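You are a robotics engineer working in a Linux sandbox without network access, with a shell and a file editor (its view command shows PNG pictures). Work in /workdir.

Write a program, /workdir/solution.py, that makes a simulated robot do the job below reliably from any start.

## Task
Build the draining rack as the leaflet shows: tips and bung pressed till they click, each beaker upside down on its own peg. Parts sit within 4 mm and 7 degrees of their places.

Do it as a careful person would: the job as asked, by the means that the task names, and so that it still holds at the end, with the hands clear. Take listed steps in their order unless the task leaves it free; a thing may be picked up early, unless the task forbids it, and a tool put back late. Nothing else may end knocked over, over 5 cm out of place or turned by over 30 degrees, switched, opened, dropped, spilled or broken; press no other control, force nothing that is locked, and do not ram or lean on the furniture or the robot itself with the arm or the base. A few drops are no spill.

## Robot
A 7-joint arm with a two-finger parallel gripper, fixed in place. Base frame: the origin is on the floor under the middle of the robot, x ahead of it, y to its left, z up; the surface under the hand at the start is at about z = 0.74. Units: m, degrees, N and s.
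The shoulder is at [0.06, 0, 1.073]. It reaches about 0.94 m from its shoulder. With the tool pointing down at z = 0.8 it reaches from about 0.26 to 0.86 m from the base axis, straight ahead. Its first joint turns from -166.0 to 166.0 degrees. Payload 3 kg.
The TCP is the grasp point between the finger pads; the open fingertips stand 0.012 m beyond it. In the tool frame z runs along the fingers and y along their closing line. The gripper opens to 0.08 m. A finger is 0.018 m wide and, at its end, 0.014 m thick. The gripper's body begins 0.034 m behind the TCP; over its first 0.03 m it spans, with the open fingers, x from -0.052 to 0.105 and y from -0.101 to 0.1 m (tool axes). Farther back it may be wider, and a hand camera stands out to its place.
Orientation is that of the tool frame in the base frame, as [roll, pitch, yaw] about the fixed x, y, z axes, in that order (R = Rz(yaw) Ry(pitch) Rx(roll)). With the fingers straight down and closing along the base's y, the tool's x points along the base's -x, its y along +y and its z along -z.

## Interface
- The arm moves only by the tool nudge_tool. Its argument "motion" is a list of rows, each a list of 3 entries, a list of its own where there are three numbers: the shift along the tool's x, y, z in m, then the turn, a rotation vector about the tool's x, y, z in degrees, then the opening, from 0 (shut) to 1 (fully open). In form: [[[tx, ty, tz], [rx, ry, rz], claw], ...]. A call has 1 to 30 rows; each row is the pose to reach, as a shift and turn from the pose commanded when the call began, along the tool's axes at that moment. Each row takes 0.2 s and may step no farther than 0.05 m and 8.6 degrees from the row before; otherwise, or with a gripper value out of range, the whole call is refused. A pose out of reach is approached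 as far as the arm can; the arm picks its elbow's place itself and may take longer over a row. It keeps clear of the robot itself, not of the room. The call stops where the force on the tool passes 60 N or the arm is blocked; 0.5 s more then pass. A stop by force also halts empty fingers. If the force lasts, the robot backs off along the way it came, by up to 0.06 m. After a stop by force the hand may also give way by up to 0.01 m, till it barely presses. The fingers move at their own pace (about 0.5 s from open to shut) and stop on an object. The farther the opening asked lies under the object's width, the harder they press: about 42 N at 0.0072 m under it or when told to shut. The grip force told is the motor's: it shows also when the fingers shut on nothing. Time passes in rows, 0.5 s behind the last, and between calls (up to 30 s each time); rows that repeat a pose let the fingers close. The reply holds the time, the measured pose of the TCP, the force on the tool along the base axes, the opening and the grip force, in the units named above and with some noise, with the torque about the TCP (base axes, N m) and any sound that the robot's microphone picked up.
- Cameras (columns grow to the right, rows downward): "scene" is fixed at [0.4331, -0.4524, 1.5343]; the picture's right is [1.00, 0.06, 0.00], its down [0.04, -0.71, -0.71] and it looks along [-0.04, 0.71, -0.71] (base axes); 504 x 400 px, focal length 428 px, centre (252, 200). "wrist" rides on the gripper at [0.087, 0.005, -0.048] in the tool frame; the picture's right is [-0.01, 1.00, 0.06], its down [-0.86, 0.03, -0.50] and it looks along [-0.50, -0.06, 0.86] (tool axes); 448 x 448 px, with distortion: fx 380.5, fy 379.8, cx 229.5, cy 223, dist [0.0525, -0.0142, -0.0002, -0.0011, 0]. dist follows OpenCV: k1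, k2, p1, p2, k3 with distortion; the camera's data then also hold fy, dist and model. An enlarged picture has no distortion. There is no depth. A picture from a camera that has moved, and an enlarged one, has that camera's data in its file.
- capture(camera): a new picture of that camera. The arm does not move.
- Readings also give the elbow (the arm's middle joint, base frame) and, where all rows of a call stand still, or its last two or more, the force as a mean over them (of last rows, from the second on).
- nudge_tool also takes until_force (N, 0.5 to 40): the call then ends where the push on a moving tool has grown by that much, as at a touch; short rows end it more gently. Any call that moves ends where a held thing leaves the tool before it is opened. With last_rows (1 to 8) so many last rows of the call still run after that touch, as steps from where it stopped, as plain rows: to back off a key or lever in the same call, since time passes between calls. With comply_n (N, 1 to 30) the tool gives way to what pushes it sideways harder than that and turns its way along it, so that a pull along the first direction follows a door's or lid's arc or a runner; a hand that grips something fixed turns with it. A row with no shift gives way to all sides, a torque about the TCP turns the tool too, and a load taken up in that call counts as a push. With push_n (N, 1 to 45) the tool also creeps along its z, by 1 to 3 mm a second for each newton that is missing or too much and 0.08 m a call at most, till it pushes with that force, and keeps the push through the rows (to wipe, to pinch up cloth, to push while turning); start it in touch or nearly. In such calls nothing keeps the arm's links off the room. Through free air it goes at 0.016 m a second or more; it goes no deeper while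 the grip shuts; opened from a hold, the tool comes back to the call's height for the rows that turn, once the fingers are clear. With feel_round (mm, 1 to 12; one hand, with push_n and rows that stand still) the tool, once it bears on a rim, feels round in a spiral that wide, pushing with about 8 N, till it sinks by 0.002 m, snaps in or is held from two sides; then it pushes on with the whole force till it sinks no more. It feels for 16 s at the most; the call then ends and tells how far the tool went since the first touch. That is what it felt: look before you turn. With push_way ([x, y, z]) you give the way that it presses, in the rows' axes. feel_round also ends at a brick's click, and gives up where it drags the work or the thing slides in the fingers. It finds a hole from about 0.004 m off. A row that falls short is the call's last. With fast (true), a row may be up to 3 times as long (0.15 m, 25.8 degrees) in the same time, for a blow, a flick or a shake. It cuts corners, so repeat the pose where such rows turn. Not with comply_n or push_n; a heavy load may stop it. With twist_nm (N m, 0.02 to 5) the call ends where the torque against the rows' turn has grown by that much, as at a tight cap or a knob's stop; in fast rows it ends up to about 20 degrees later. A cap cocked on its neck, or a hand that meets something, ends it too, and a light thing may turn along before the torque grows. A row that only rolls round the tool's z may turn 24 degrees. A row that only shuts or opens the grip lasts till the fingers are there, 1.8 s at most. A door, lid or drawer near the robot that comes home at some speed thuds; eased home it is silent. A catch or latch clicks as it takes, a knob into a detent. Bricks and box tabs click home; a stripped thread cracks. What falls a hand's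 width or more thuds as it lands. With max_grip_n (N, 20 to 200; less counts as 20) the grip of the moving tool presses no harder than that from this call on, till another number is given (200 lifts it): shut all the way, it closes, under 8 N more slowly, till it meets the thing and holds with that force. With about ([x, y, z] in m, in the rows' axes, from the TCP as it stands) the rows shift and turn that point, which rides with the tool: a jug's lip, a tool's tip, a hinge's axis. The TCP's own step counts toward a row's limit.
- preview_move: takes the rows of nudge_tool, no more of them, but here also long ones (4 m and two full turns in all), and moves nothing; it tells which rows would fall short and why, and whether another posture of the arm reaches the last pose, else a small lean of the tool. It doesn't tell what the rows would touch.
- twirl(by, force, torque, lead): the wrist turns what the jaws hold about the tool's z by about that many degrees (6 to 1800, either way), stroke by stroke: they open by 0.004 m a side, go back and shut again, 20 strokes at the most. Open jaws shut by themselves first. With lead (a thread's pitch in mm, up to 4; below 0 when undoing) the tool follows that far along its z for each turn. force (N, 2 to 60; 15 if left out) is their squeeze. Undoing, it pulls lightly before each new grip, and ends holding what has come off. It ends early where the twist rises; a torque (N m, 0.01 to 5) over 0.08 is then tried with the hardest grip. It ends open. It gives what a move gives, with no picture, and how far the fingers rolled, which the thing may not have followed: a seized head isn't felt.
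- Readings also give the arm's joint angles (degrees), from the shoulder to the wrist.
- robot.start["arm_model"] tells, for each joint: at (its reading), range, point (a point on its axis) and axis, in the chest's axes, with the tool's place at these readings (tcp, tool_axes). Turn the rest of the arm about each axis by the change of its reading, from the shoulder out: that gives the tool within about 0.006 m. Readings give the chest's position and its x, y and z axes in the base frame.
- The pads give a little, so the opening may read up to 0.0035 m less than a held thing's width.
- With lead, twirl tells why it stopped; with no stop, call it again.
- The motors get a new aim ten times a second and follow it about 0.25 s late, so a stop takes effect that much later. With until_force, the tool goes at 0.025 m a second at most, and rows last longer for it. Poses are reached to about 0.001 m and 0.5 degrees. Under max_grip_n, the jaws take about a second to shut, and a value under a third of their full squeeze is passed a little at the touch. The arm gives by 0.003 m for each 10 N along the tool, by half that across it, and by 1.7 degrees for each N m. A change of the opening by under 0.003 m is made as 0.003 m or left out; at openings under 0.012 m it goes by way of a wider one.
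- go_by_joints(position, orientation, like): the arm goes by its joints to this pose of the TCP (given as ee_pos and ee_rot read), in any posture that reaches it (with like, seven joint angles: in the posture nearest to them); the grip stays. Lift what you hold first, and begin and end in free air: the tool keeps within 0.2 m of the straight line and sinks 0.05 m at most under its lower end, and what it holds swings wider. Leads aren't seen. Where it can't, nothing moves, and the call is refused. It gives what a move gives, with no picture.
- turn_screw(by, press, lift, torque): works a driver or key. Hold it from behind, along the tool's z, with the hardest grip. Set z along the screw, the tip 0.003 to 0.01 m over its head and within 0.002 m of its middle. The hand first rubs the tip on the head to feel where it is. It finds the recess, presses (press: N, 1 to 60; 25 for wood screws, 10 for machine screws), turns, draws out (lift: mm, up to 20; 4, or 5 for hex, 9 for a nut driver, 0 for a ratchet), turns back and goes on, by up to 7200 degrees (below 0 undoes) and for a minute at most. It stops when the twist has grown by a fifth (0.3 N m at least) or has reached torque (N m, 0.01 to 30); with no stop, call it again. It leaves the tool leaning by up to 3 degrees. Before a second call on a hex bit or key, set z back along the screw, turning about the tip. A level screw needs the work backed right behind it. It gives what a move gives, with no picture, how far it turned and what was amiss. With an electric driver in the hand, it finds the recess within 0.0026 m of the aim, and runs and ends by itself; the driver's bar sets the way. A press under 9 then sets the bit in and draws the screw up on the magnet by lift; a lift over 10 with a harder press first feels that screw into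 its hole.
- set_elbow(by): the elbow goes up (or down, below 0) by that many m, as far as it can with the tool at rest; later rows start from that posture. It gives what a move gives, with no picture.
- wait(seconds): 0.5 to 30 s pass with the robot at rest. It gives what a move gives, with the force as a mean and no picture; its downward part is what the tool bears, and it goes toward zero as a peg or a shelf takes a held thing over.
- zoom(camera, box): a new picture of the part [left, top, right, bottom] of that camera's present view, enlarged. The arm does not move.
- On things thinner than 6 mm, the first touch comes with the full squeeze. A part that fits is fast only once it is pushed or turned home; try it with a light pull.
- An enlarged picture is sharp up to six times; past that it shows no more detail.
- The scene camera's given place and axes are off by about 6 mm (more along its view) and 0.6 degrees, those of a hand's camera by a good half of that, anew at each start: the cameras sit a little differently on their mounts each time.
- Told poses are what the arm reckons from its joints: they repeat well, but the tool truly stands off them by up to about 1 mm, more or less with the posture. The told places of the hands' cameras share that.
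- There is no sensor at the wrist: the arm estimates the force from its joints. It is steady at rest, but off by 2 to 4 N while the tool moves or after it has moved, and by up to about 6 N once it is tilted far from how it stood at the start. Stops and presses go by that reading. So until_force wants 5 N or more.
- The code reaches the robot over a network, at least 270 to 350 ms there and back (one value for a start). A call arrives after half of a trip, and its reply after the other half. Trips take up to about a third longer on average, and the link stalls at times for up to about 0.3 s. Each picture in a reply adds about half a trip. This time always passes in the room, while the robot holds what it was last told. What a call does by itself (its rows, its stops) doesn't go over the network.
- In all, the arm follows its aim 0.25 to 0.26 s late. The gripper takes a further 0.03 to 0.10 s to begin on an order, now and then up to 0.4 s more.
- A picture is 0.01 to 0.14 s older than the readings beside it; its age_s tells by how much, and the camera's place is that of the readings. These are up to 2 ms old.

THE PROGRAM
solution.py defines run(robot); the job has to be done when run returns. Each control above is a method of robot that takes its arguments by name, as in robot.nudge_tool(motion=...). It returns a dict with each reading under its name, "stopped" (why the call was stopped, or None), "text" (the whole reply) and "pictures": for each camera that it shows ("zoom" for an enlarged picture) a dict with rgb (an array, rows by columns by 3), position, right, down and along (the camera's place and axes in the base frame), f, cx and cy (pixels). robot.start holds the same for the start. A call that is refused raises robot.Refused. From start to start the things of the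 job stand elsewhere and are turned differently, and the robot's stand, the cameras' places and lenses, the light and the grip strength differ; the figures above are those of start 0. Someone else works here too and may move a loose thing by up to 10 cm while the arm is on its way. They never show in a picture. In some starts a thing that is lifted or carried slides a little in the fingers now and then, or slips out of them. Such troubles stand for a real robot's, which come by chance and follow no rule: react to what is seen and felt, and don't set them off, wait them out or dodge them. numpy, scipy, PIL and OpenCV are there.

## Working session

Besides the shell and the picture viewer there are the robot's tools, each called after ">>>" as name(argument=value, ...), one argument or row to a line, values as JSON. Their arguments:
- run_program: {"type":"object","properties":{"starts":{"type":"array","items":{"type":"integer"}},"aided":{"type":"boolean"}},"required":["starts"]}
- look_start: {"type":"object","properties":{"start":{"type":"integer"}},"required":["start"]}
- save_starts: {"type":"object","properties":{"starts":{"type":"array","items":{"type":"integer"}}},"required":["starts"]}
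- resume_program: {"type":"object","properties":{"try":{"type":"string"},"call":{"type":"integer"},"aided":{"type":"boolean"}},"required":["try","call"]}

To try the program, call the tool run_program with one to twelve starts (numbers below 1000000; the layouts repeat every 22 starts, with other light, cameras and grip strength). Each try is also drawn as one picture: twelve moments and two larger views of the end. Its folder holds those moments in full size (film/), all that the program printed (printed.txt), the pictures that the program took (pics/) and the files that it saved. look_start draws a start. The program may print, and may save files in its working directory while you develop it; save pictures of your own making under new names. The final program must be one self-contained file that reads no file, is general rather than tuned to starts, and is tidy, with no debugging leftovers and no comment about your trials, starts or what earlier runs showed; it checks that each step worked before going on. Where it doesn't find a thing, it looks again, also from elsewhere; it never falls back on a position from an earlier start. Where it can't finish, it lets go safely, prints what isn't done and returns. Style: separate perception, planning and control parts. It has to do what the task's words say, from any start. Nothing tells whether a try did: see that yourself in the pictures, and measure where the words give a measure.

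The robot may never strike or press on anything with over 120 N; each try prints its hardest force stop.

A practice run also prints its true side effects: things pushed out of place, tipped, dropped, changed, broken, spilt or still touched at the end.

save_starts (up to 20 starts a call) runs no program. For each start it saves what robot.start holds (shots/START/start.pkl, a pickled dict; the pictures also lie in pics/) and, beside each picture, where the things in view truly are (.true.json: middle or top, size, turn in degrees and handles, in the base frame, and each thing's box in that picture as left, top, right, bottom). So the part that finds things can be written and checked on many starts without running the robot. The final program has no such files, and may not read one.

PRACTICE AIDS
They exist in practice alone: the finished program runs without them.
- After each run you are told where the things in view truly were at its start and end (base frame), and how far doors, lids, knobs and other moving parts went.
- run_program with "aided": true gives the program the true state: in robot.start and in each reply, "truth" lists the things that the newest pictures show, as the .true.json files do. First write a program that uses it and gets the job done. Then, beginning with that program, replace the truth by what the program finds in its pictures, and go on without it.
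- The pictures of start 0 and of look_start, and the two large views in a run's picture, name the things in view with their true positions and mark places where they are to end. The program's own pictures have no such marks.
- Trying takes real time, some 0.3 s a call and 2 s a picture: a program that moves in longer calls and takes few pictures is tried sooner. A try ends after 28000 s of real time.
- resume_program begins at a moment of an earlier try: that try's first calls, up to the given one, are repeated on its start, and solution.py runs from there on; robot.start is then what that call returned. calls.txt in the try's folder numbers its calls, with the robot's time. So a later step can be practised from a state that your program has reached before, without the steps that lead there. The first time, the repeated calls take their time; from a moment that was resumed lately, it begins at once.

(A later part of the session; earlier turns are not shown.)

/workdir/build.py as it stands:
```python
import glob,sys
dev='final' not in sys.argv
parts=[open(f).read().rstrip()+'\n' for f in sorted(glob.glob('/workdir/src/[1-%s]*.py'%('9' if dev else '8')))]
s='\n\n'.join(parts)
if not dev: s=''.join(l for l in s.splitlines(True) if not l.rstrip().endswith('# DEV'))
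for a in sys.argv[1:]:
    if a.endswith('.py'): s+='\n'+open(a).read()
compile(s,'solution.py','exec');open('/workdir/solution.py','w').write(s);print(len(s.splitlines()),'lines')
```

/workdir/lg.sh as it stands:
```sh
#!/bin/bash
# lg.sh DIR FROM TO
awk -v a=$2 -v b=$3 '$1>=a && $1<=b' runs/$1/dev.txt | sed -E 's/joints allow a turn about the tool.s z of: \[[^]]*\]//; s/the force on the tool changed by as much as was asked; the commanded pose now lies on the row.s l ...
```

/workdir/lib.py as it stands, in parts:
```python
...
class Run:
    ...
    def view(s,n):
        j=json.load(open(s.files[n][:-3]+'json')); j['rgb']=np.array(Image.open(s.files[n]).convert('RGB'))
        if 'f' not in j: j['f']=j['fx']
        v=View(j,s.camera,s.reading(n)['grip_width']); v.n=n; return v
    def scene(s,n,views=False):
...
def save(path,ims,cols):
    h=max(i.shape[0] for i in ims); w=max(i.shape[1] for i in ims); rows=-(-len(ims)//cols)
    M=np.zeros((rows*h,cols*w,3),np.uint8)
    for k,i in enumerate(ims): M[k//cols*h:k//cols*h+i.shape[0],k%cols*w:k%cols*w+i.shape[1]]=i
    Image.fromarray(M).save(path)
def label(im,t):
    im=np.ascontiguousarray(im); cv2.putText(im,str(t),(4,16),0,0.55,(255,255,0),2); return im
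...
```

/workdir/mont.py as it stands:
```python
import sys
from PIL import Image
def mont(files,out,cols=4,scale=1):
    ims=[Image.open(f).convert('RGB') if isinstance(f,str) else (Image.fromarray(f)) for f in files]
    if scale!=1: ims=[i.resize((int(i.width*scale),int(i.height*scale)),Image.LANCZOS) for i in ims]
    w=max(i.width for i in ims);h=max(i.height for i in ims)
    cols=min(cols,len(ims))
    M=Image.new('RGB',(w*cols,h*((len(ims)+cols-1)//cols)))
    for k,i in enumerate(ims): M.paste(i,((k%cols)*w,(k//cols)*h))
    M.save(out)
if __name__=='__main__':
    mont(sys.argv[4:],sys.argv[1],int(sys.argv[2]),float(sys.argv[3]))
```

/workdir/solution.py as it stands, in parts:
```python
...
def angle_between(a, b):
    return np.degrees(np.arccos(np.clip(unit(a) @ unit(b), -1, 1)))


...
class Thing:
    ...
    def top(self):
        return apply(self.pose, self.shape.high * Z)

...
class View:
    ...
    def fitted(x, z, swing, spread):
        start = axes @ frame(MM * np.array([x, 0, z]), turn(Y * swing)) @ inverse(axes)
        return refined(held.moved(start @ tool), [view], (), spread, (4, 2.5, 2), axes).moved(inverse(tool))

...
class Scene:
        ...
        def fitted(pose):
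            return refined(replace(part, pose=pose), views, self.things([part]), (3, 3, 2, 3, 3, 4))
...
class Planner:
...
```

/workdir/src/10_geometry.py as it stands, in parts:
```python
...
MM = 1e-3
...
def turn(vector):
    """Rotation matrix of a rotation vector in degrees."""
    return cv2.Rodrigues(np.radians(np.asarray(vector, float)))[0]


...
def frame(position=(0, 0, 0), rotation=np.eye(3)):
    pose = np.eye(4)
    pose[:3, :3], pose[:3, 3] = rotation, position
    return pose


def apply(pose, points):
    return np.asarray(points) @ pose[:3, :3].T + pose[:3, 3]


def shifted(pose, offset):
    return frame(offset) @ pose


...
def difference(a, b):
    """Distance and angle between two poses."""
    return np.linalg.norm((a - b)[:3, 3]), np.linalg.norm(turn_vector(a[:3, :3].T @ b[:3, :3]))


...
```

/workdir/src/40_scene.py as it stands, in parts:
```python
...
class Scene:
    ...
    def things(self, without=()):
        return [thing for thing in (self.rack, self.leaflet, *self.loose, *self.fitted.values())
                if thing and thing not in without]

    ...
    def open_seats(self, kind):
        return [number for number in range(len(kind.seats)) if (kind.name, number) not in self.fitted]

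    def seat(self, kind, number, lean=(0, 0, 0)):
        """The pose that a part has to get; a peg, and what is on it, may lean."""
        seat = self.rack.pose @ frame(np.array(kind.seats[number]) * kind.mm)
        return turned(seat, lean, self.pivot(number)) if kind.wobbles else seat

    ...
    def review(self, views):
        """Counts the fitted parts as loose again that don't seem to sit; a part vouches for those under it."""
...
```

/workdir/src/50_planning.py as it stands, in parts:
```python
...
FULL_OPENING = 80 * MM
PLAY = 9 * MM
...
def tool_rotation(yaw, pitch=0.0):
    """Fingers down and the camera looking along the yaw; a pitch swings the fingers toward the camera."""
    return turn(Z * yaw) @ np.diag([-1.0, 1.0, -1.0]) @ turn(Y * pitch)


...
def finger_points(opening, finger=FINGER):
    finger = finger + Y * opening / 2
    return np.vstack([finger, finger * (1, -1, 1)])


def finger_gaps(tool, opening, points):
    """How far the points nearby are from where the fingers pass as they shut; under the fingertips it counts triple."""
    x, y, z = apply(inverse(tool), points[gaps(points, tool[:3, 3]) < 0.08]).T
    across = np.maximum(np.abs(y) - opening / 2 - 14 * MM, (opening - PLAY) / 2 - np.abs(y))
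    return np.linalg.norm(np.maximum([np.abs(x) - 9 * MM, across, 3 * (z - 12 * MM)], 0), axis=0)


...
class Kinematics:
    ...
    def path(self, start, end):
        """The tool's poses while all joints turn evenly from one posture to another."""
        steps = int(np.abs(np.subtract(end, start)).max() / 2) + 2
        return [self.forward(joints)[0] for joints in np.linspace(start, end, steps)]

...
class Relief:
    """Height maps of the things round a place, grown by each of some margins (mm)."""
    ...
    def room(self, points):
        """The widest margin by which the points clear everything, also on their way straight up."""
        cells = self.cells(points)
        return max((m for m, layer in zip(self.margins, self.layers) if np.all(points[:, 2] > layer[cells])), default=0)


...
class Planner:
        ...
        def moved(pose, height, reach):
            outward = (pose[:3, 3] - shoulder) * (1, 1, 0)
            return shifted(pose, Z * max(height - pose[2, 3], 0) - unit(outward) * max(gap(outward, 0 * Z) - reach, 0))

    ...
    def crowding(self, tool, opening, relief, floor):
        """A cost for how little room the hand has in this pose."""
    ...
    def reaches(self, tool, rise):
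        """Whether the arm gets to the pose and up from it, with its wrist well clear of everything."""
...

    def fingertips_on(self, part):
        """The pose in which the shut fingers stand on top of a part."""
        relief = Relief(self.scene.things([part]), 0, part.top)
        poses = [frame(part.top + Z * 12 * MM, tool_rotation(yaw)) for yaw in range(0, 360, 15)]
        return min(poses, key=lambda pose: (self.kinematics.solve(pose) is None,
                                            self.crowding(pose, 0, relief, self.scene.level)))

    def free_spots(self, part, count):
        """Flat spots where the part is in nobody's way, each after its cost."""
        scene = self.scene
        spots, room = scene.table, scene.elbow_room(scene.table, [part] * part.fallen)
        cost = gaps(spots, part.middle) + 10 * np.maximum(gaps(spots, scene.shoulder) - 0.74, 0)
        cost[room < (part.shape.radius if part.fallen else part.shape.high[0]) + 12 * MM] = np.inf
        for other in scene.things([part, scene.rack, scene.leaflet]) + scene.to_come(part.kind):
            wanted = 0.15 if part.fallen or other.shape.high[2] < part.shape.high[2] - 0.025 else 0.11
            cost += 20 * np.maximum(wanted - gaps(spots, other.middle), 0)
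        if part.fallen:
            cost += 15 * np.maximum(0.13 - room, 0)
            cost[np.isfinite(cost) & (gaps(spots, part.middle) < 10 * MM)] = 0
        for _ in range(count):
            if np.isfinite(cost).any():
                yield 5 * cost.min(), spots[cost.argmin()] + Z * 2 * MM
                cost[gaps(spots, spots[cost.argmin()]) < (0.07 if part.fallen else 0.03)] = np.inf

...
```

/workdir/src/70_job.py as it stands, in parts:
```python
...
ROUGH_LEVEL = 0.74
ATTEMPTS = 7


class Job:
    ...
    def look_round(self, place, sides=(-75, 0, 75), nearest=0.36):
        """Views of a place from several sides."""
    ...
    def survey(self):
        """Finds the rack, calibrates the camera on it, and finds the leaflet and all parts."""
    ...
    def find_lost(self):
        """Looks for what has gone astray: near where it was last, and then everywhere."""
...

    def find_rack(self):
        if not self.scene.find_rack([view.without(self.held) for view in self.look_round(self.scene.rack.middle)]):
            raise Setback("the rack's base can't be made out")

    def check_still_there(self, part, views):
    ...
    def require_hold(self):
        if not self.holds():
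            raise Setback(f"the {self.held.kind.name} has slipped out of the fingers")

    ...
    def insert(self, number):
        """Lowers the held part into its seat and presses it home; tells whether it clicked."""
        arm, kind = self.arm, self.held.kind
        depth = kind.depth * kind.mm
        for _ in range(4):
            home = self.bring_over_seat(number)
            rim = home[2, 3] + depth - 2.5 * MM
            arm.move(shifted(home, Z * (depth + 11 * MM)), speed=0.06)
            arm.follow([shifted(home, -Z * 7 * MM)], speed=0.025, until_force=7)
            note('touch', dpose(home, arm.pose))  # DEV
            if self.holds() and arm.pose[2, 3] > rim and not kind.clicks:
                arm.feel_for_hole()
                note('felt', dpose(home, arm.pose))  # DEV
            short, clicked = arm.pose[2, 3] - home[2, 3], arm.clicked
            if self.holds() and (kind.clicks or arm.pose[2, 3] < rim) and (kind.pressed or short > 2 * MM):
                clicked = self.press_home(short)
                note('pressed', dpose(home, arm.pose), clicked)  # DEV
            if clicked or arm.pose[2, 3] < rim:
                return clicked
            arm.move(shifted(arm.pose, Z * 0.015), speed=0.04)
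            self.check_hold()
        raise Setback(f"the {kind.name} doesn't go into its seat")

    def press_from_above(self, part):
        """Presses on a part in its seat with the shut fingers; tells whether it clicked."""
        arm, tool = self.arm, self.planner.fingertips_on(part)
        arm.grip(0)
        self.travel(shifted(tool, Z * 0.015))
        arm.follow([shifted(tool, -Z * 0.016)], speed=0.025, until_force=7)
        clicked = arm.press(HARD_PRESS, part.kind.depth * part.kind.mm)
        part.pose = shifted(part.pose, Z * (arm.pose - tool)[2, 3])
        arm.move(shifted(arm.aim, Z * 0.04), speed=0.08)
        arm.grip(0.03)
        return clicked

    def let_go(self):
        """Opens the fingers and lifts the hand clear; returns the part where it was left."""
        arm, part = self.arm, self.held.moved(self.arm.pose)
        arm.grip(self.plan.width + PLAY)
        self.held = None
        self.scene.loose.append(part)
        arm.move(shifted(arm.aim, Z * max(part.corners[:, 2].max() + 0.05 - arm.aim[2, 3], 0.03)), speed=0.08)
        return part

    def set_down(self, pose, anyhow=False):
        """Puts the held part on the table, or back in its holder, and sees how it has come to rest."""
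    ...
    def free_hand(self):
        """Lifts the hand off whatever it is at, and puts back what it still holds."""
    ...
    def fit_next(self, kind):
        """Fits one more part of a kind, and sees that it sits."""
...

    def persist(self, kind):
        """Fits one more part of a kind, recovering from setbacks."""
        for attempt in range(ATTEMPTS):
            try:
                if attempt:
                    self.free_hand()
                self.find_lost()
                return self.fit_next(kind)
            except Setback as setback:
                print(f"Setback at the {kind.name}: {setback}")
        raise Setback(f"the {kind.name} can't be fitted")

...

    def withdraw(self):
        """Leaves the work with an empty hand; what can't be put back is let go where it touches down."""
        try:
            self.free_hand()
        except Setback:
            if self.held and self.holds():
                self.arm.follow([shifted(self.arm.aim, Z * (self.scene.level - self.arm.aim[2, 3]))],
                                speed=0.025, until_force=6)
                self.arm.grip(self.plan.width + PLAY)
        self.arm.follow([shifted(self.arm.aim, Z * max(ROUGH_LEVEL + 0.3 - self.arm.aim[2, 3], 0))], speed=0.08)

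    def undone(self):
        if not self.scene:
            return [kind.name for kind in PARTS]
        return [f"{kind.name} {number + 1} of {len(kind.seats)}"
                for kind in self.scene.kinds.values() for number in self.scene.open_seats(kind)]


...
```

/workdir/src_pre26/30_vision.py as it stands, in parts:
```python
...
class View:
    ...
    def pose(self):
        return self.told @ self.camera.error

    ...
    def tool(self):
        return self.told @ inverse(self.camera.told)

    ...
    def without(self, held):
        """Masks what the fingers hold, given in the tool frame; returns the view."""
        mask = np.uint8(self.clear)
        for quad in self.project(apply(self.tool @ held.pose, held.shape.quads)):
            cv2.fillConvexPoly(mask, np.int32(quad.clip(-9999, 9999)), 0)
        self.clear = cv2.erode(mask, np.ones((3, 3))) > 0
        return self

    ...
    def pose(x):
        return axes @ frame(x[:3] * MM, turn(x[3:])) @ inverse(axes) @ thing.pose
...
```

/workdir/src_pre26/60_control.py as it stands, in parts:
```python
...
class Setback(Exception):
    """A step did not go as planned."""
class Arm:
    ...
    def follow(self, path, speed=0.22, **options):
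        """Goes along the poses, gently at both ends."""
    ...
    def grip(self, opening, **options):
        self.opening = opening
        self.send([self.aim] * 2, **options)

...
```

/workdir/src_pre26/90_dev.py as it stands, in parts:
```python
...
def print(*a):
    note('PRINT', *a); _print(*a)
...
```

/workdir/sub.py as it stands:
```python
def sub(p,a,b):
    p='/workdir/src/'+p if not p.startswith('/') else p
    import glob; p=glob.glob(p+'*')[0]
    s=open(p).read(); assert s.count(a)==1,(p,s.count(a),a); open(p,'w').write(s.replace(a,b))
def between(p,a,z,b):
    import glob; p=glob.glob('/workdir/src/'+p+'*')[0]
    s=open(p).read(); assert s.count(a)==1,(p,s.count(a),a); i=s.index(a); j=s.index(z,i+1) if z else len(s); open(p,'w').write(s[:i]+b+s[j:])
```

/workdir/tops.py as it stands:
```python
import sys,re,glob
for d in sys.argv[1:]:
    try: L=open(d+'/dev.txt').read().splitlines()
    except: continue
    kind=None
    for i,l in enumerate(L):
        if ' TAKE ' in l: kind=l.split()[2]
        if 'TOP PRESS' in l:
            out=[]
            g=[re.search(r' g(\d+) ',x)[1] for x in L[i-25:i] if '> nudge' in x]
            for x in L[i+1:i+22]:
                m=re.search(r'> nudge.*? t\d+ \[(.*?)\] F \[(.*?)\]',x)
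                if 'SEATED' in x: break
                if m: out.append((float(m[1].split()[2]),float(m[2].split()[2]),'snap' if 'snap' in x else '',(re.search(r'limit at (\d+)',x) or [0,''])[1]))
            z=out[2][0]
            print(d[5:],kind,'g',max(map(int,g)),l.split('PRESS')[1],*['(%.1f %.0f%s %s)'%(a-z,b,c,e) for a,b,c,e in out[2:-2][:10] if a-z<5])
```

>>> resume_program(
  try="026_start43",
  call=105,
)

```text
start 43: the program ran to its end; ended at 2244 s after 1157 calls; force stops 33, the hardest at 130 N; side effects: none; picture: runs/034_start43/film.png
truly, at the start (base frame, m): rack base middle [0.425, 0.37, 0.754], turned -58.0 degrees; plate hoop middle [0.558, 0.211, 0.786], turned -47.0 degrees; plate hoop middle [0.59, 0.176, 0.786], turned -47.0 degrees; plate hoop middle [0.623, 0.141, 0.786], turned -47.0 degrees; cup peg middle [0.625, 0.257, 0.791], turned -47.0 degrees; blue beaker middle [0.304, 0.671, 0.775], turned 148.0 degrees; cup peg middle [0.677, 0.195, 0.79], turned -90.0 degrees; yellow beaker middle [0.246, 0.616, 0.775], turned 49.0 degrees; cup peg middle [0.7, 0.154, 0.79], turned -39.0 degrees; green beaker middle [0.21, 0.698, 0.775], turned 83.0 degrees; cup peg middle [0.74, 0.132, 0.791], turned -47.0 degrees; red beaker middle [0.352, 0.623, 0.775], turned -43.0 degrees; chopstick pot middle [0.278, 0.733, 0.781], turned -122.0 degrees; pot insert middle [0.676, 0.083, 0.791], turned -47.0 degrees; sponge dish middle [0.5, 0.118, 0.754], turned 120.0 degrees; dish grate middle [0.621, 0.038, 0.76], turned 47.0 degrees
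truly, at the end (base frame, m): rack base middle [0.426, 0.37, 0.754], turned -57.0 degrees; plate hoop middle [0.564, 0.204, 0.786], turned -47.0 degrees; plate hoop middle [0.589, 0.177, 0.786], turned -47.0 degrees; cup peg middle [0.625, 0.257, 0.791], turned -47.0 degrees; blue beaker middle [0.304, 0.671, 0.775], turned 148.0 degrees; cup peg middle [0.677, 0.195, 0.79], turned -90.0 degrees; yellow beaker middle [0.246, 0.616, 0.775], turned 49.0 degrees; cup peg middle [0.7, 0.154, 0.79], turned -39.0 degrees; green beaker middle [0.21, 0.698, 0.775], turned 83.0 degrees; cup peg middle [0.74, 0.132, 0.791], turned -47.0 degrees; red beaker middle [0.352, 0.623, 0.775], turned -43.0 degrees; chopstick pot middle [0.278, 0.733, 0.781], turned -122.0 degrees; pot insert middle [0.676, 0.083, 0.791], turned -47.0 degrees; sponge dish middle [0.431, 0.286, 0.765], turned 123.0 degrees; peg tip middle [0.007, 0.629, 0.746], turned 55.0 degrees; peg tip middle [0.183, 0.634, 0.749], turned -14.0 degrees
g 0.5 [0.4627, 0.2334, 0.7897]
(0, 0, 0) dz 0.1 40:0/0 50:3/60
(0, 0, 80) dz 0.2 40:0/0 50:0/0 60:0/0 70:0/0 80:0/0 90:1/60 100:2/60
(0, 0, 30) dz -0.0 40:0/0 50:0/0 60:0/0 70:3/60
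(10, 0, 0) dz 1.6 40:0/0 50:4/60
(25, 0, 0) dz 4.5 40:0/0 50:0/0 60:2/60 70:3/66
(-20, 0, 0) dz 2.8 40:0/0 50:1/60 60:5/64
(0, 15, 0) dz 0.2 40:0/0 50:0/0 60:0/0 70:0/0 80:0/0 90:0/0 100:0/0
(10, 10, 80) dz 1.7 40:0/0 50:0/0 60:0/0 70:0/0 80:0/0 90:0/0 100:0/0
(25, 0, 80) dz 5.4 40:0/0 50:0/0 60:0/0 70:0/0 80:0/0 90:0/0 100:0/0
(35, 0, 80) dz -7.7 40:5/60
(35, 10, 80) dz -7.5 40:3/60
```

```bash
cd /workdir && python3 - <<'E'
import re,glob,collections
R=collections.defaultdict(list)
for d in sorted(glob.glob('runs/02[0-5]*/dev.txt')):
    kind=None;L=open(d).read().splitlines()
    for i,l in enumerate(L):
        if ' TAKE ' in l: kind=l.split()[2]
        if ' touch ' in l:
            t=[float(x) for x in re.findall(r'-?\d+\.\d*',l)[:3]]
            if len(t)<3: continue
            R[kind].append(t[2])
            if 'TOUCH' not in L[i-1]: print(d,kind,t[2],L[i-1][:150])
for k,v in R.items(): print(k,len(v),sorted(v)[:5])
E
```

```text
dish 45 [-1.6, -1.4, -1.3, -1.1, -1.0]
bung 68 [-2.2, -0.9, -0.7, -0.7, -0.5]
grate 68 [-0.7, -0.5, -0.4, -0.4, -0.3]
hoop 122 [-0.8, -0.8, -0.7, -0.6, -0.6]
pot 39 [-0.9, -0.7, -0.6, -0.6, -0.5]
insert 58 [-4.1, -1.2, -0.9, -0.8, -0.7]
peg 165 [-1.0, -0.9, -0.9, -0.9, -0.9]
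tip 207 [-0.7, -0.7, -0.6, -0.6, -0.5]
beaker 147 [-0.7, -0.7, -0.7, -0.6, -0.6]
```

```bash
cd /workdir && cat > /tmp/e2.py <<'E'
import sys; sys.path.insert(0,'/workdir')
from sub import *
between('50','''    def fingertips_on(self, part):''','''    def free_spots''','''    def fingertips_on(self, part):
        """The pose in which the shut fingers stand on top of a part.

        What snaps home is pressed with the edge of one finger, which lands far more softly than both do flat.
        """
        relief, rolls = Relief(self.scene.things([part]), 0, part.top), (15, -15) if part.kind.clicks else (0,)
        poses = [frame(part.top, tool_rotation(yaw) @ turn(X * roll)) @ frame(-MM * (13 * np.sign(roll) * Y + 12 * Z))
                 for yaw in range(0, 360, 15) for roll in rolls]
        return min(poses, key=lambda pose: (not self.reaches(pose, 0.05), self.crowding(pose, 0, relief, self.scene.level)
                                            + difference(pose, like)[1] / 300))

    def widest(self, tool, opening):
        """How far beyond an opening the fingers have room to part in this pose."""
        relief = Relief(self.scene.things(), 0, tool[:3, 3])
        openings = np.minimum(opening + np.arange(0, 17, 4) * MM, FULL_OPENING)
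        roomy = [relief.room(apply(tool, finger_points(wider))) >= 3
                 and finger_gaps(tool, wider, self.scene.bumps).min(initial=1) > 4 * MM for wider in openings[1:]]
        return openings[np.cumprod(roomy).sum()]

''')
sub('50','''    def fingertips_on(self, part):''','''    def fingertips_on(self, part, like):''')
sub('50','''        return min(poses, key=lambda pose: (not self.reaches(pose, 0.05), self.crowding(pose, 0, relief, self.scene.level)
                                            + difference(pose, like)[1] / 300))
''','''        poses.sort(key=lambda pose: self.crowding(pose, 0, relief, self.scene.level) + difference(pose, like)[1] / 300)
        return next((pose for pose in poses if self.reaches(pose, 0.05)), None)
''')
sub('50','''stand on top of a part.
''','''stand on top of a part, or None.
''')
sub('70','''        arm, tool = self.arm, self.planner.fingertips_on(part)
''','''        arm, tool = self.arm, self.planner.fingertips_on(part, self.arm.aim)
        if tool is None:
            raise Setback(f"the top of the {part.kind.name} is out of reach")
''')
sub('70','''        """Opens the fingers and lifts the hand clear; returns the part where it was left."""
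        arm, part = self.arm, self.held.moved(self.arm.pose)
        arm.grip(self.plan.width + PLAY)
''','''        """Opens the fingers and lifts the hand clear; returns the part where it was left.

        A part may cling to a pad, so the fingers go on opening farther than it can follow in its seat.
        """
        arm, part = self.arm, self.held.moved(self.arm.pose)
        arm.grip(self.plan.width + PLAY)
        if not self.plan.part.fallen:
            arm.grip(self.planner.widest(arm.pose, arm.opening))
''')
sub('70','''            arm.follow([shifted(home, -Z * 7 * MM)], speed=0.025, until_force=7)
''','''            if arm.follow([shifted(home, -Z * 7 * MM)], speed=0.025, until_force=7):
                self.require_hold()
                self.scene.review(self.views_of_rack())
                raise Setback(f"the {kind.name} met nothing where its seat should be")
''')
sub('70','''    def find_rack(self):
        if not self.scene.find_rack([view.without(self.held) for view in self.look_round(self.scene.rack.middle)]):
            raise Setback("the rack's base can't be made out")
''','''    def views_of_rack(self):
        return [view.without(self.held) if self.held else view for view in self.look_round(self.scene.rack.middle)]

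    def find_rack(self):
        if not self.scene.find_rack(self.views_of_rack()):
            raise Setback("the rack's base can't be made out")
''')
between('70','''    def persist(self, kind):''','''    def withdraw''','''    def persist(self):
        """Fits the part that is next in the leaflet's order, recovering from setbacks."""
        for attempt in range(ATTEMPTS):
            kind = self.scene.next_kind()
            try:
                if attempt:
                    self.free_hand()
                self.find_lost()
                return self.fit_next(kind)
            except Setback as setback:
                print(f"Setback at the {kind.name}: {setback}")
        raise Setback(f"the {kind.name} can't be fitted")

    def build(self):
        """Takes the leaflet's steps in their order, looks the rack over, and makes good what has come off."""
        self.survey()
        for _ in range(len(self.undone()) + MOST_REFITS):
            self.persist()
            if not self.undone():
                self.scene.review(self.views_of_rack())
            if not self.undone():
                break

''')
sub('70','''ATTEMPTS = 7
''','''ATTEMPTS, MOST_REFITS = 7, 6
''')
sub('40','''    def seat(self, kind, number, lean''','''    def next_kind(self):
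        return next(kind for kind in self.kinds.values() if self.open_seats(kind))

    def seat(self, kind, number, lean''')
E
python3 /tmp/e2.py; grep -h " review " runs/02[05]*/dev.txt | awk '{print $3,$6}' | sort -k1,1 -k2,2n | awk '{c[$1]++; if(c[$1]<=3) s[$1]=s[$1]" "$2} END{for(k in s) print k,c[k],s[k]}'; for d in runs/02[05]*; do echo -n "$(grep -c ' review ' $d/dev.txt) "; done
```

```text
insert 22  0.43 0.43 0.46
bung 22  0.55 0.57 0.60
beaker 88  0.67 0.68 0.69
hoop 66  0.40 0.41 0.41
grate 22  0.60 0.62 0.62
10 10 10 0 10 0 10 10 10 10 10 10 10 10 10 10 10 10 10 10 10 10 10 10 
```

```bash
cd /workdir && python3 build.py final && awk 'length>120{print FNR": "length}' solution.py; python3 build.py && cat > /tmp/t.py <<'E'
import sys; sys.path.insert(0,'/workdir')
from lib import *
r=Run('025_start41')
sc=r.scene(10000); pl=Planner(r.kin,r.camera,sc)
for key in [('bung',0),('tip',1),('peg',2),('hoop',1)]:
    keep=dict(sc.fitted); order=list(sc.kinds)
    sc.fitted={k:v for k,v in keep.items() if order.index(k[0])<=order.index(key[0])}
    p=sc.fitted[key]; t=time.time()
    tool=pl.fingertips_on(p,frame((0,0,0),tool_rotation(40)))
    print(key,(tool[:3,3]-p.top)*1000,angle_between(tool[:3,2],-Z),(apply(tool,finger_points(0))[:,2].min()-p.top[2])*1000,time.time()-t)
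    del sc.fitted[key]
    print([round(pl.widest(frame(p.top,tool_rotation(y)),0.029)*1000) for y in range(0,180,30)])
    sc.fitted=keep
E
python3 /tmp/t.py
```

```text
2239 lines
2330 lines
('bung', 0) [ 2.45 -9.13 14.96] 14.999999999999996 -0.25881904510249854 0.18076157569885254
[29, 29, 29, 45, 29, 29]
('tip', 1) [ 6.68 -6.68 14.96] 14.999999999999996 -0.25881904510249854 0.12866544723510742
[45, 45, 45, 45, 45, 45]
('peg', 2) [ 0.  0. 12.] 0.0 0.0 0.0813455581665039
[45, 45, 45, 45, 45, 45]
('hoop', 1) [ 0.  0. 12.] 0.0 0.0 0.07787656784057617
[29, 29, 45, 45, 45, 29]
```

>>> run_program(
  starts=[42,43,20,57,45,52,63,64],
)

```text
start 42: the program ran to its end; ended at 1159 s after 581 calls; force stops 0; side effects: none; picture: runs/035_start42/film.png
truly, at the start (base frame, m): rack base middle [0.319, 0.452, 0.759], turned -22.0 degrees; plate hoop middle [0.528, 0.307, 0.793], turned -40.0 degrees; plate hoop middle [0.566, 0.276, 0.793], turned -40.0 degrees; plate hoop middle [0.603, 0.244, 0.793], turned -40.0 degrees; cup peg middle [0.589, 0.364, 0.797], turned -40.0 degrees; red beaker middle [0.066, 0.619, 0.781], turned -165.0 degrees; cup peg middle [0.61, 0.334, 0.796], turned 38.0 degrees; blue beaker middle [0.197, 0.689, 0.781], turned -50.0 degrees; cup peg middle [0.692, 0.267, 0.796], turned -38.0 degrees; yellow beaker middle [-0.02, 0.663, 0.781], turned 48.0 degrees; cup peg middle [0.726, 0.251, 0.797], turned -40.0 degrees; green beaker middle [0.12, 0.8, 0.777], turned 118.0 degrees; chopstick pot middle [0.041, 0.76, 0.787], turned 167.0 degrees; pot insert middle [0.636, 0.173, 0.798], turned 115.0 degrees; sponge dish middle [0.473, 0.198, 0.759], turned -35.0 degrees; dish grate middle [0.556, 0.15, 0.765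], turned 46.0 degrees
truly, at the end (base frame, m): rack base middle [0.319, 0.451, 0.759], turned -22.0 degrees; plate hoop middle [0.174, 0.464, 0.804], turned -22.0 degrees; plate hoop middle [0.207, 0.451, 0.804], turned -22.0 degrees; plate hoop middle [0.241, 0.437, 0.804], turned -23.0 degrees; cup peg middle [0.23, 0.536, 0.809], turned -39.0 degrees; red beaker middle [0.23, 0.536, 0.833], turned -171.0 degrees; blue beaker middle [0.302, 0.508, 0.833], turned -62.0 degrees; yellow beaker middle [0.372, 0.479, 0.833], turned 21.0 degrees; green beaker middle [0.444, 0.45, 0.833], turned 98.0 degrees; chopstick pot middle [0.292, 0.416, 0.798], turned 177.0 degrees; pot insert middle [0.292, 0.416, 0.814], turned 163.0 degrees; sponge dish middle [0.374, 0.383, 0.771], turned -22.0 degrees; dish grate middle [0.374, 0.383, 0.781], turned 158.0 degrees; drain bung middle [0.433, 0.358, 0.772], turned -39.0 degrees; leaflet middle [0.508, 0.632, 0.876], turned -35.0 degrees; parts tray middle [0.591, 0.229, 0.753], turned -39.0 degrees
Setback at the pot: the pot is no longer where it was
Setback at the tip: the fingers didn't get hold of the tip
Setback at the beaker: the beaker is no longer where it was
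The rack is built.
real 1545 s, cpu 212 s, 581 calls

start 43: the program ran to its end; ended at 1033 s after 530 calls; force stops 0; side effects: none; picture: runs/035_start43/film.png
truly, at the start (base frame, m): rack base middle [0.425, 0.37, 0.754], turned -58.0 degrees; plate hoop middle [0.558, 0.211, 0.786], turned -47.0 degrees; plate hoop middle [0.59, 0.176, 0.786], turned -47.0 degrees; plate hoop middle [0.623, 0.141, 0.786], turned -47.0 degrees; cup peg middle [0.625, 0.257, 0.791], turned -47.0 degrees; blue beaker middle [0.304, 0.671, 0.775], turned 148.0 degrees; cup peg middle [0.677, 0.195, 0.79], turned -90.0 degrees; yellow beaker middle [0.246, 0.616, 0.775], turned 49.0 degrees; cup peg middle [0.7, 0.154, 0.79], turned -39.0 degrees; green beaker middle [0.21, 0.698, 0.775], turned 83.0 degrees; cup peg middle [0.74, 0.132, 0.791], turned -47.0 degrees; red beaker middle [0.352, 0.623, 0.775], turned -43.0 degrees; chopstick pot middle [0.278, 0.733, 0.781], turned -122.0 degrees; pot insert middle [0.676, 0.083, 0.791], turned -47.0 degrees; sponge dish middle [0.5, 0.118, 0.754], turned 120.0 degrees; dish grate middle [0.621, 0.038, 0.76], turned 47.0 degrees
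truly, at the end (base frame, m): rack base middle [0.425, 0.37, 0.754], turned -58.0 degrees; plate hoop middle [0.318, 0.461, 0.798], turned -58.0 degrees; plate hoop middle [0.336, 0.431, 0.798], turned -58.0 degrees; plate hoop middle [0.355, 0.402, 0.798], turned -58.0 degrees; blue beaker middle [0.402, 0.487, 0.825], turned 156.0 degrees; yellow beaker middle [0.444, 0.425, 0.825], turned 23.0 degrees; green beaker middle [0.481, 0.362, 0.825], turned 48.0 degrees; red beaker middle [0.521, 0.299, 0.825], turned -34.0 degrees; chopstick pot middle [0.383, 0.357, 0.792], turned -159.0 degrees; pot insert middle [0.384, 0.357, 0.807], turned -4.0 degrees; sponge dish middle [0.43, 0.285, 0.765], turned 122.0 degrees; dish grate middle [0.43, 0.285, 0.775], turned 122.0 degrees; drain bung middle [0.462, 0.233, 0.766], turned -110.0 degrees; parts tray middle [0.609, 0.128, 0.748], turned -47.0 degrees; leaflet middle [0.644, 0.6, 0.872], turned -56.0 degrees
The rack is built.
real 1489 s, cpu 202 s, 530 calls

start 20: the program ran to its end; ended at 1120 s after 565 calls; force stops 0; side effects: none; picture: runs/035_start20/film.png
truly, at the start (base frame, m): rack base middle [0.319, 0.452, 0.759], turned -22.0 degrees; plate hoop middle [0.528, 0.307, 0.793], turned -40.0 degrees; plate hoop middle [0.566, 0.276, 0.793], turned -40.0 degrees; plate hoop middle [0.603, 0.244, 0.793], turned -40.0 degrees; cup peg middle [0.589, 0.364, 0.797], turned -40.0 degrees; red beaker middle [0.066, 0.619, 0.781], turned -165.0 degrees; cup peg middle [0.61, 0.334, 0.796], turned 38.0 degrees; blue beaker middle [0.197, 0.689, 0.781], turned -50.0 degrees; cup peg middle [0.692, 0.267, 0.796], turned -38.0 degrees; yellow beaker middle [-0.02, 0.663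, 0.781], turned 48.0 degrees; cup peg middle [0.726, 0.251, 0.797], turned -40.0 degrees; green beaker middle [0.12, 0.8, 0.777], turned 118.0 degrees; chopstick pot middle [0.041, 0.76, 0.787], turned 167.0 degrees; pot insert middle [0.636, 0.173, 0.798], turned 115.0 degrees; sponge dish middle [0.473, 0.198, 0.759], turned -35.0 degrees; dish grate middle [0.556, 0.15, 0.765], turned -134.0 degrees
truly, at the end (base frame, m): rack base middle [0.319, 0.451, 0.759], turned -22.0 degrees; plate hoop middle [0.174, 0.464, 0.804], turned -22.0 degrees; plate hoop middle [0.207, 0.45, 0.804], turned -23.0 degrees; plate hoop middle [0.241, 0.437, 0.804], turned -23.0 degrees; red beaker middle [0.23, 0.536, 0.833], turned 163.0 degrees; blue beaker middle [0.301, 0.507, 0.833], turned -24.0 degrees; yellow beaker middle [0.372, 0.478, 0.833], turned 12.0 degrees; green beaker middle [0.443, 0.448, 0.833], turned 98.0 degrees; chopstick pot middle [0.291, 0.416, 0.798], turned 165.0 degrees; pot insert middle [0.291, 0.416, 0.814], turned 159.0 degrees; sponge dish middle [0.374, 0.382, 0.771], turned -23.0 degrees; dish grate middle [0.375, 0.383, 0.781], turned -23.0 degrees; drain bung middle [0.432, 0.357, 0.772], turned 43.0 degrees; leaflet middle [0.508, 0.632, 0.876], turned -35.0 degrees; parts tray middle [0.591, 0.228, 0.753], turned -39.0 degrees
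Setback at the tip: the fingers didn't get hold of the tip
Setback at the beaker: the beaker is no longer where it was
The rack is built.
real 1648 s, cpu 284 s, 564 calls

start 57: the program ran to its end; ended at 1111 s after 548 calls; force stops 2, the hardest at 65 N; side effects: none; picture: runs/035_start57/film.png
truly, at the start (base frame, m): rack base middle [0.461, 0.398, 0.761], turned -135.0 degrees; plate hoop middle [0.648, 0.26, 0.796], turned -69.0 degrees; plate hoop middle [0.667, 0.212, 0.796], turned -69.0 degrees; plate hoop middle [0.686, 0.164, 0.796], turned -69.0 degrees; cup peg middle [0.732, 0.26, 0.8], turned -121.0 degrees; yellow beaker middle [0.437, 0.657, 0.784], turned 117.0 degrees; cup peg middle [0.756, 0.224, 0.801], turned -69.0 degrees; red beaker middle [0.231, 0.722, 0.784], turned 131.0 degrees; cup peg middle [0.779, 0.166, 0.801], turned -69.0 degrees; green beaker middle [0.388, 0.709, 0.784], turned 4.0 degrees; cup peg middle [0.802, 0.108, 0.801], turned -69.0 degrees; blue beaker middle [0.309, 0.788, 0.784], turned 157.0 degrees; chopstick pot middle [0.332, 0.627, 0.79], turned -10.0 degrees; pot insert middle [0.671, 0.048, 0.802], turned -102.0 degrees; sponge dish middle [0.573, 0.161, 0.761], turned -53.0 degrees; dish grate middle [0.593, 0.055, 0.767], turned -89.0 degrees
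truly, at the end (base frame, m): rack base middle [0.461, 0.398, 0.761], turned -135.0 degrees; plate hoop middle [0.533, 0.534, 0.809], turned 45.0 degrees; plate hoop middle [0.506, 0.508, 0.809], turned 45.0 degrees; plate hoop middle [0.479, 0.481, 0.809], turned 45.0 degrees; yellow beaker middle [0.581, 0.45, 0.839], turned 111.0 degrees; cup peg middle [0.581, 0.45, 0.813], turned 26.0 degrees; red beaker middle [0.524, 0.394, 0.838], turned 81.0 degrees; green beaker middle [0.467, 0.336, 0.838], turned -23.0 degrees; blue beaker middle [0.41, 0.28, 0.838], turned 127.0 degrees; chopstick pot middle [0.439, 0.44, 0.802], turned -60.0 degrees; pot insert middle [0.439, 0.44, 0.818], turned -57.0 degrees; sponge dish middle [0.372, 0.373, 0.773], turned 45.0 degrees; dish grate middle [0.37, 0.373, 0.784], turned 45.0 degrees; drain bung middle [0.325, 0.327, 0.775], turned 64.0 degrees; leaflet middle [0.759, 0.53, 0.877], turned -43.0 degrees; parts tray middle [0.667, 0.155, 0.755], turned -69.0 degrees
The rack is built.
real 1515 s, cpu 200 s, 548 calls

start 45: the program ran to its end; ended at 1109 s after 566 calls; force stops 0; side effects: none; picture: runs/035_start45/film.png
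truly, at the start (base frame, m): rack base middle [0.467, 0.45, 0.753], turned -49.0 degrees; plate hoop middle [0.569, 0.239, 0.786], turned -39.0 degrees; plate hoop middle [0.606, 0.209, 0.786], turned -39.0 degrees; plate hoop middle [0.643, 0.178, 0.786], turned -39.0 degrees; cup peg middle [0.647, 0.284, 0.789], turned -6.0 degrees; red beaker middle [0.278, 0.721, 0.774], turned -18.0 degrees; cup peg middle [0.674, 0.258, 0.79], turned -39.0 degrees; yellow beaker middle [0.379, 0.766, 0.774], turned 4.0 degrees; cup peg middle [0.718, 0.222, 0.79], turned -39.0 degrees; blue beaker middle [0.359, 0.689, 0.774], turned 26.0 degrees; cup peg middle [0.748, 0.17, 0.789], turned 28.0 degrees; green beaker middle [0.224, 0.782, 0.774], turned 81.0 degrees; chopstick pot middle [0.243, 0.849, 0.78], turned -84.0 degrees; pot insert middle [0.68, 0.143, 0.791], turned -64.0 degrees; sponge dish middle [0.543, 0.143, 0.753], turned -129.0 degrees; dish grate middle [0.625, 0.07, 0.759], turned -153.0 degrees
truly, at the end (base frame, m): rack base middle [0.468, 0.448, 0.753], turned -48.0 degrees; plate hoop middle [0.346, 0.522, 0.797], turned -48.0 degrees; plate hoop middle [0.369, 0.495, 0.797], turned -48.0 degrees; plate hoop middle [0.393, 0.469, 0.797], turned -47.0 degrees; red beaker middle [0.427, 0.562, 0.825], turned 5.0 degrees; yellow beaker middle [0.476, 0.505, 0.825], turned -123.0 degrees; blue beaker middle [0.527, 0.45, 0.825], turned 29.0 degrees; green beaker middle [0.577, 0.393, 0.825], turned 38.0 degrees; chopstick pot middle [0.429, 0.429, 0.792], turned 32.0 degrees; pot insert middle [0.428, 0.429, 0.806], turned -33.0 degrees; sponge dish middle [0.487, 0.364, 0.765], turned 132.0 degrees; dish grate middle [0.487, 0.365, 0.774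], turned -48.0 degrees; drain bung middle [0.528, 0.317, 0.766], turned -120.0 degrees; leaflet middle [0.692, 0.584, 0.87], turned -50.0 degrees; parts tray middle [0.631, 0.163, 0.747], turned -39.0 degrees
The rack is built.
real 1578 s, cpu 225 s, 566 calls

start 52: the program ran to its end; ended at 347 s after 113 calls; force stops 0; side effects: none; picture: runs/035_start52/film.png
truly, at the start (base frame, m): rack base middle [0.558, 0.265, 0.747], turned -88.0 degrees; plate hoop middle [0.606, 0.036, 0.778], turned -99.0 degrees; plate hoop middle [0.599, -0.011, 0.778], turned -99.0 degrees; plate hoop middle [0.591, -0.057, 0.778], turned -99.0 degrees; cup peg middle [0.683, 0.011, 0.783], turned -99.0 degrees; red beaker middle [0.546, 0.507, 0.768], turned 64.0 degrees; cup peg middle [0.689, -0.026, 0.782], turned -145.0 degrees; blue beaker middle [0.546, 0.596, 0.768], turned -163.0 degrees; cup peg middle [0.666, -0.101, 0.783], turned -99.0 degrees; green beaker middle [0.532, 0.671, 0.768], turned -130.0 degrees; cup peg middle [0.657, -0.157, 0.783], turned -99.0 degrees; yellow beaker middle [0.46, 0.532, 0.768], turned 170.0 degrees; chopstick pot middle [0.429, 0.667, 0.773], turned 177.0 degrees; pot insert middle [0.615, -0.163, 0.787], turned -2.0 degrees; sponge dish middle [0.483, -0.022, 0.747], turned -110.0 degrees; dish grate middle [0.492, -0.125, 0.752], turned 41.0 degrees
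truly, at the end (base frame, m): rack base middle [0.558, 0.265, 0.747], turned -88.0 degrees; plate hoop middle [0.606, 0.036, 0.778], turned -99.0 degrees; plate hoop middle [0.599, -0.011, 0.778], turned -99.0 degrees; plate hoop middle [0.591, -0.057, 0.778], turned -99.0 degrees; cup peg middle [0.683, 0.011, 0.783], turned -99.0 degrees; red beaker middle [0.546, 0.507, 0.768], turned 64.0 degrees; cup peg middle [0.689, -0.026, 0.782], turned -145.0 degrees; blue beaker middle [0.546, 0.596, 0.768], turned -163.0 degrees; cup peg middle [0.666, -0.101, 0.783], turned -99.0 degrees; green beaker middle [0.532, 0.671, 0.768], turned -130.0 degrees; cup peg middle [0.657, -0.157, 0.783], turned -99.0 degrees; yellow beaker middle [0.46, 0.532, 0.768], turned 170.0 degrees; chopstick pot middle [0.429, 0.667, 0.773], turned 177.0 degrees; pot insert middle [0.615, -0.163, 0.787], turned -2.0 degrees; sponge dish middle [0.522, -0.01, 0.747], turned -110.0 degrees; dish grate middle [0.492, -0.125, 0.752], turned 41.0 degrees
Setback at the dish: the dish is no longer where it was
Setback at the dish: there is no room to grip the dish
Setback at the dish: there is no room to grip the dish
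Setback at the dish: there is no room to grip the dish
Setback at the dish: there is no room to grip the dish
Setback at the dish: there is no room to grip the dish
Setback at the dish: there is no room to grip the dish
Stopping: the dish can't be fitted
Not done: dish 1 of 1, bung 1 of 1, grate 1 of 1, hoop 1 of 3, hoop 2 of 3, hoop 3 of 3, pot 1 of 1, insert 1 of 1, peg 1 of 4, peg 2 of 4, peg 3 of 4, peg 4 of 4, tip 1 of 4, tip 2 of 4, tip 3 of 4, tip 4 of 4, beaker 1 of 4, beaker 2 of 4, beaker 3 of 4, beaker 4 of 4
real 726 s, cpu 189 s, 113 calls

start 63: the program ran to its end; ended at 1065 s after 549 calls; force stops 0; side effects: none; picture: runs/035_start63/film.png
truly, at the start (base frame, m): rack base middle [0.564, -0.089, 0.748], turned -95.0 degrees; plate hoop middle [0.509, -0.294, 0.78], turned -90.0 degrees; plate hoop middle [0.509, -0.342, 0.78], turned -90.0 degrees; plate hoop middle [0.509, -0.39, 0.78], turned -90.0 degrees; cup peg middle [0.608, -0.296, 0.784], turned -109.0 degrees; red beaker middle [0.697, 0.221, 0.769], turned -53.0 degrees; cup peg middle [0.59, -0.362, 0.785], turned -90.0 degrees; yellow beaker middle [0.63, 0.303, 0.769], turned -6.0 degrees; cup peg middle [0.595, -0.399, 0.784], turned 106.0 degrees; blue beaker middle [0.725, 0.3, 0.769], turned -140.0 degrees; cup peg middle [0.598, -0.451, 0.784], turned -163.0 degrees; green beaker middle [0.642, 0.114, 0.769], turned -149.0 degrees; chopstick pot middle [0.623, 0.196, 0.775], turned -113.0 degrees; pot insert middle [0.516, -0.482, 0.786], turned 87.0 degrees; sponge dish middle [0.413, -0.328, 0.748], turned -179.0 degrees; dish grate middle [0.431, -0.484, 0.754], turned -4.0 degrees
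truly, at the end (base frame, m): rack base middle [0.566, -0.089, 0.748], turned -96.0 degrees; plate hoop middle [0.538, 0.05, 0.792], turned -96.0 degrees; plate hoop middle [0.534, 0.015, 0.792], turned -95.0 degrees; plate hoop middle [0.531, -0.021, 0.792], turned -96.0 degrees; red beaker middle [0.621, 0.017, 0.82], turned -77.0 degrees; yellow beaker middle [0.613, -0.057, 0.82], turned -46.0 degrees; blue beaker middle [0.606, -0.131, 0.82], turned -173.0 degrees; green beaker middle [0.599, -0.206, 0.82], turned -23.0 degrees; chopstick pot middle [0.526, -0.074, 0.786], turned -113.0 degrees; pot insert middle [0.526, -0.074, 0.801], turned 121.0 degrees; sponge dish middle [0.517, -0.159, 0.759], turned 83.0 degrees; dish grate middle [0.517, -0.159, 0.769], turned -96.0 degrees; drain bung middle [0.511, -0.221, 0.76], turned -164.0 degrees; leaflet middle [0.815, -0.216, 0.865], turned -102.0 degrees; parts tray middle [0.49, -0.391, 0.742], turned -90.0 degrees
The rack is built.
real 1513 s, cpu 219 s, 549 calls

start 64: the program ran to its end; ended at 1071 s after 545 calls; force stops 0; side effects: none; picture: runs/035_start64/film.png
truly, at the start (base frame, m): rack base middle [0.319, 0.452, 0.759], turned -22.0 degrees; plate hoop middle [0.528, 0.307, 0.793], turned -40.0 degrees; plate hoop middle [0.566, 0.276, 0.793], turned -40.0 degrees; plate hoop middle [0.603, 0.244, 0.793], turned -40.0 degrees; cup peg middle [0.589, 0.364, 0.797], turned -40.0 degrees; red beaker middle [0.066, 0.619, 0.781], turned -165.0 degrees; cup peg middle [0.61, 0.334, 0.796], turned 38.0 degrees; blue beaker middle [0.197, 0.689, 0.781], turned -50.0 degrees; cup peg middle [0.692, 0.267, 0.796], turned -38.0 degrees; yellow beaker middle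 [-0.02, 0.663, 0.781], turned 48.0 degrees; cup peg middle [0.726, 0.251, 0.797], turned -40.0 degrees; green beaker middle [0.12, 0.8, 0.777], turned 118.0 degrees; chopstick pot middle [0.041, 0.76, 0.787], turned 167.0 degrees; pot insert middle [0.636, 0.173, 0.798], turned 115.0 degrees; sponge dish middle [0.473, 0.198, 0.759], turned -35.0 degrees; dish grate middle [0.556, 0.15, 0.765], turned 46.0 degrees
truly, at the end (base frame, m): rack base middle [0.319, 0.453, 0.759], turned -22.0 degrees; plate hoop middle [0.174, 0.466, 0.804], turned -21.0 degrees; plate hoop middle [0.207, 0.452, 0.804], turned -21.0 degrees; plate hoop middle [0.241, 0.439, 0.804], turned -22.0 degrees; red beaker middle [0.23, 0.538, 0.833], turned 173.0 degrees; blue beaker middle [0.302, 0.509, 0.833], turned -85.0 degrees; yellow beaker middle [0.372, 0.48, 0.833], turned 9.0 degrees; green beaker middle [0.442, 0.451, 0.833], turned 100.0 degrees; chopstick pot middle [0.292, 0.418, 0.798], turned 162.0 degrees; pot insert middle [0.292, 0.417, 0.814], turned 161.0 degrees; sponge dish middle [0.375, 0.385, 0.771], turned -22.0 degrees; dish grate middle [0.374, 0.385, 0.781], turned 158.0 degrees; drain bung middle [0.433, 0.36, 0.772], turned 39.0 degrees; leaflet middle [0.508, 0.632, 0.876], turned -35.0 degrees; parts tray middle [0.591, 0.229, 0.753], turned -39.0 degrees
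The rack is built.
real 1525 s, cpu 210 s, 545 calls
```

```bash
cd /workdir && python3 tops.py runs/035*; grep -v "  > " runs/035_start52/dev.txt | grep -v " found " | sed -n '3,14p' | cut -c1-170; for s in 20 42; do n=$(grep "didn't get hold" runs/035_start$s/dev.txt | awk '{print $1}'); ./lg.sh 035_start$s $((n-10)) $n | cut -c1-150 | grep -v "go_by"; done; cat t_room.py; python3 - <<'E'
import sys; sys.path.insert(0,'/workdir')
from lib import *
r=Run('035_start52'); ns=[n for n in r.shots if n>60][:3]
ims=[label(r.view(n).rgb,n) for n in ns]
for s in (20,42):
    r=Run('035_start%d'%s); n=int([l for l in open(r.d+'/dev.txt') if "get hold" in l][0].split()[0])
    ims+=[label(r.view(m).rgb,m) for m in r.shots if n-11<m<n][-3:]
save('/tmp/s.png',ims,3)
E
```

```text
 50 missing [] level 731.2 scale 0.942 [  26.1 -123.9  138.4   77.2]
 50 TAKE dish [482.6 -21.6 745.8] Seat tilt 1>0 cost 7.8 pitch 0 w 2 real 522
 54 update dish True 2 [ 0.7  0.1 -0.4] [-0.5 -0.7 -0.1] q 0.47 z 2.6 tilt 0.3
 54 unconfirmed dish [485.6 -20.8 746. ] q 0.04 s 0.78
 54 PRINT Setback at the dish: the dish is no longer where it was
 55 SEARCH_NEAR [483.2 -21.4 745.3]
 63 rack [ 0.5 -0.4  0.2] [ 0.  -0.  -0.1] q 0.60 s 1.01
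 63 missing [] level 731.2 scale 0.942 [  26.1 -123.9  138.4   77.2]
 63 PRINT Setback at the dish: there is no room to grip the dish
 64 SEARCH_NEAR [521.9  -9.8 745.7]
 72 rack [-0.1  0.   0.1] [-0.   0.   0.1] q 0.62 s 1.26
 72 missing [] level 731.2 scale 0.942 [  26.1 -123.9  138.4   77.2]
413 rack [-0.2 0.1 -0.4] [0. 0. -0.1] q 0.71 s 1.23
413 update tip True 2 [-0.8 -2. -1.2] [0.2 -0.8 -1.5] q 0.78 z 105.1 tilt 0.9
413 SEATED tip 2 True q 0.78 [0.1 -0.4 0.9] tilt 0.9
413 TAKE tip [-91.8 575.2 754.9] Seat tilt 2>0 cost 8.8 pitch 0 w 20 real 1278
414 > nudge 13 t799 [-64.9 584.3 932.6] F [-0.2 1.3 1.5] w44.4 g0 j3 18
416 > nudge 13 t803 [-91.3 575.3 807. ] F [0.1 0.7 0.3] w28.4 g0 j3 16
417 update tip True 2 [0.2 -0.1 -0.4] [-1.5 -1.5 0.2] q 0.74 z 4.0 tilt 0.1
418 > nudge 4 t807 [-91.7 575.9 781. ] F [0.5 -0.2 0.4] w28.4 g0 j3 14
419 > nudge 6 {'until_force': 8} t809 [-92. 575.3 762.3] F [0.6 0.2 1.3] w28.4 g0 j3 14
420 update tip True 3 [0.3 0. 0.1] [0.4 -1.5 -0.5] q 0.69 z 3.9 tilt 1.4
421 > nudge 2 {'max_grip_n': 200} t816 [-92.6 575.7 762.5] F [-1.9 1.1 0.9] w21.5 g51 j3 14
422 > nudge 2 t817 [-92.1 575.5 762.4] F [0.4 -0.2 -0.3] w30.5 g0 j3 14
422 PRINT Setback at the tip: the fingers didn't get hold of the tip
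429 rack [-0.1 0.1 0. ] [0. 0. 0.] q 0.68 s 0.93
429 update tip True 2 [0.1 -1. -0.7] [-0.3 -2.3 -0.9] q 0.76 z 105.6 tilt 1.9
429 SEATED tip 2 True q 0.76 [0.2 -0.1 1.8] tilt 1.9
429 TAKE tip [-91.3 574.5 753.9] Seat tilt 4>0 cost 8.6 pitch 0 w 20 real 1253
430 > nudge 17 t855 [-33.2 534.2 912.7] F [-1.5 -2.3 0.2] w44.5 g0 j3 24
432 > nudge 13 t859 [-90.3 574.8 807.2] F [-2.9 -1.6 0.3] w28.6 g0 j3 7
433 update tip True 2 [0.6 -0.2 0.2] [-2.1 -2.6 0.3] q 0.66 z 4.3 tilt 0.6
434 > nudge 3 t862 [-90.8 574.9 807.1] F [0.6 -0.6 1.4] w28.6 g0 j3 8
435 > nudge 4 t864 [-91.1 574.6 781.6] F [-2.7 -2.7 -0.2] w28.6 g0 j3 7
436 > nudge 6 {'until_force': 8} t866 [-91.3 574.9 763.2] F [-2.6 -1. 0.9] w28.6 g0 j3 7
437 update tip True 3 [0.4 0. -0. ] [0.4 -1.3 0.9] q 0.63 z 4.2 tilt 0.7
438 > nudge 2 {'max_grip_n': 200} t873 [-91.2 574.8 763.5] F [-3.5 -0.6 1. ] w21.4 g32 j3 7
439 > nudge 2 t874 [-91.2 574.8 763.5] F [-3. -0.7 1.7] w30.3 g0 j3 7
439 PRINT Setback at the tip: the fingers didn't get hold of the tip
from lib import *
import re
r=Run('013_start8')
ok=[n for n in r.shots]
views=[r.view(n) for n in ok]
cam=r.camera
cam.cast=np.median([np.median(tones(view.rgb[view.clear][::7]), axis=0)[1:] for view in views], axis=0)
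sc=Scene(*calibrate(cam,views[1:],0.74),r.kin.shoulder); sc.find_leaflet(views[1:15]); sc.find_parts(sc.kinds.values(),views[1:],sc.spots(sc.rack.middle,.65)); sc.find_rims(views[1:15])
pl=Planner(r.kin,cam,sc); part=[p for p in sc.loose if p.kind.name=='dish'][0]; kind=part.kind; goal=sc.seat(kind,0)
others=sc.things([part]); here,there=(Relief(others,0,p[:3,3]) for p in (part.pose,goal))
for hold in kind.holds:
  for pitch in (0,20,-20):
    row=[]
    for flip in (0,180):
      grip=frame(np.array(hold.at)*kind.mm,tool_rotation(hold.yaw+flip,pitch))
      for pose,rel in ((part.pose,here),(goal,there)):
        for spin in (0,180):
          t=pose@frame(rotation=turn(Z*spin))@grip
          row.append('%4.1f%s'%(pl.crowding(t,hold.width*kind.mm+PLAY,rel,sc.level),' ' if r.kin.solve(t) is not None else 'x'))
        row.append('|')
    print(hold.at,pitch,*row)
save('/tmp/s.png',[draw(v,sc.things(),1) for v in views[1:4]],3)
```

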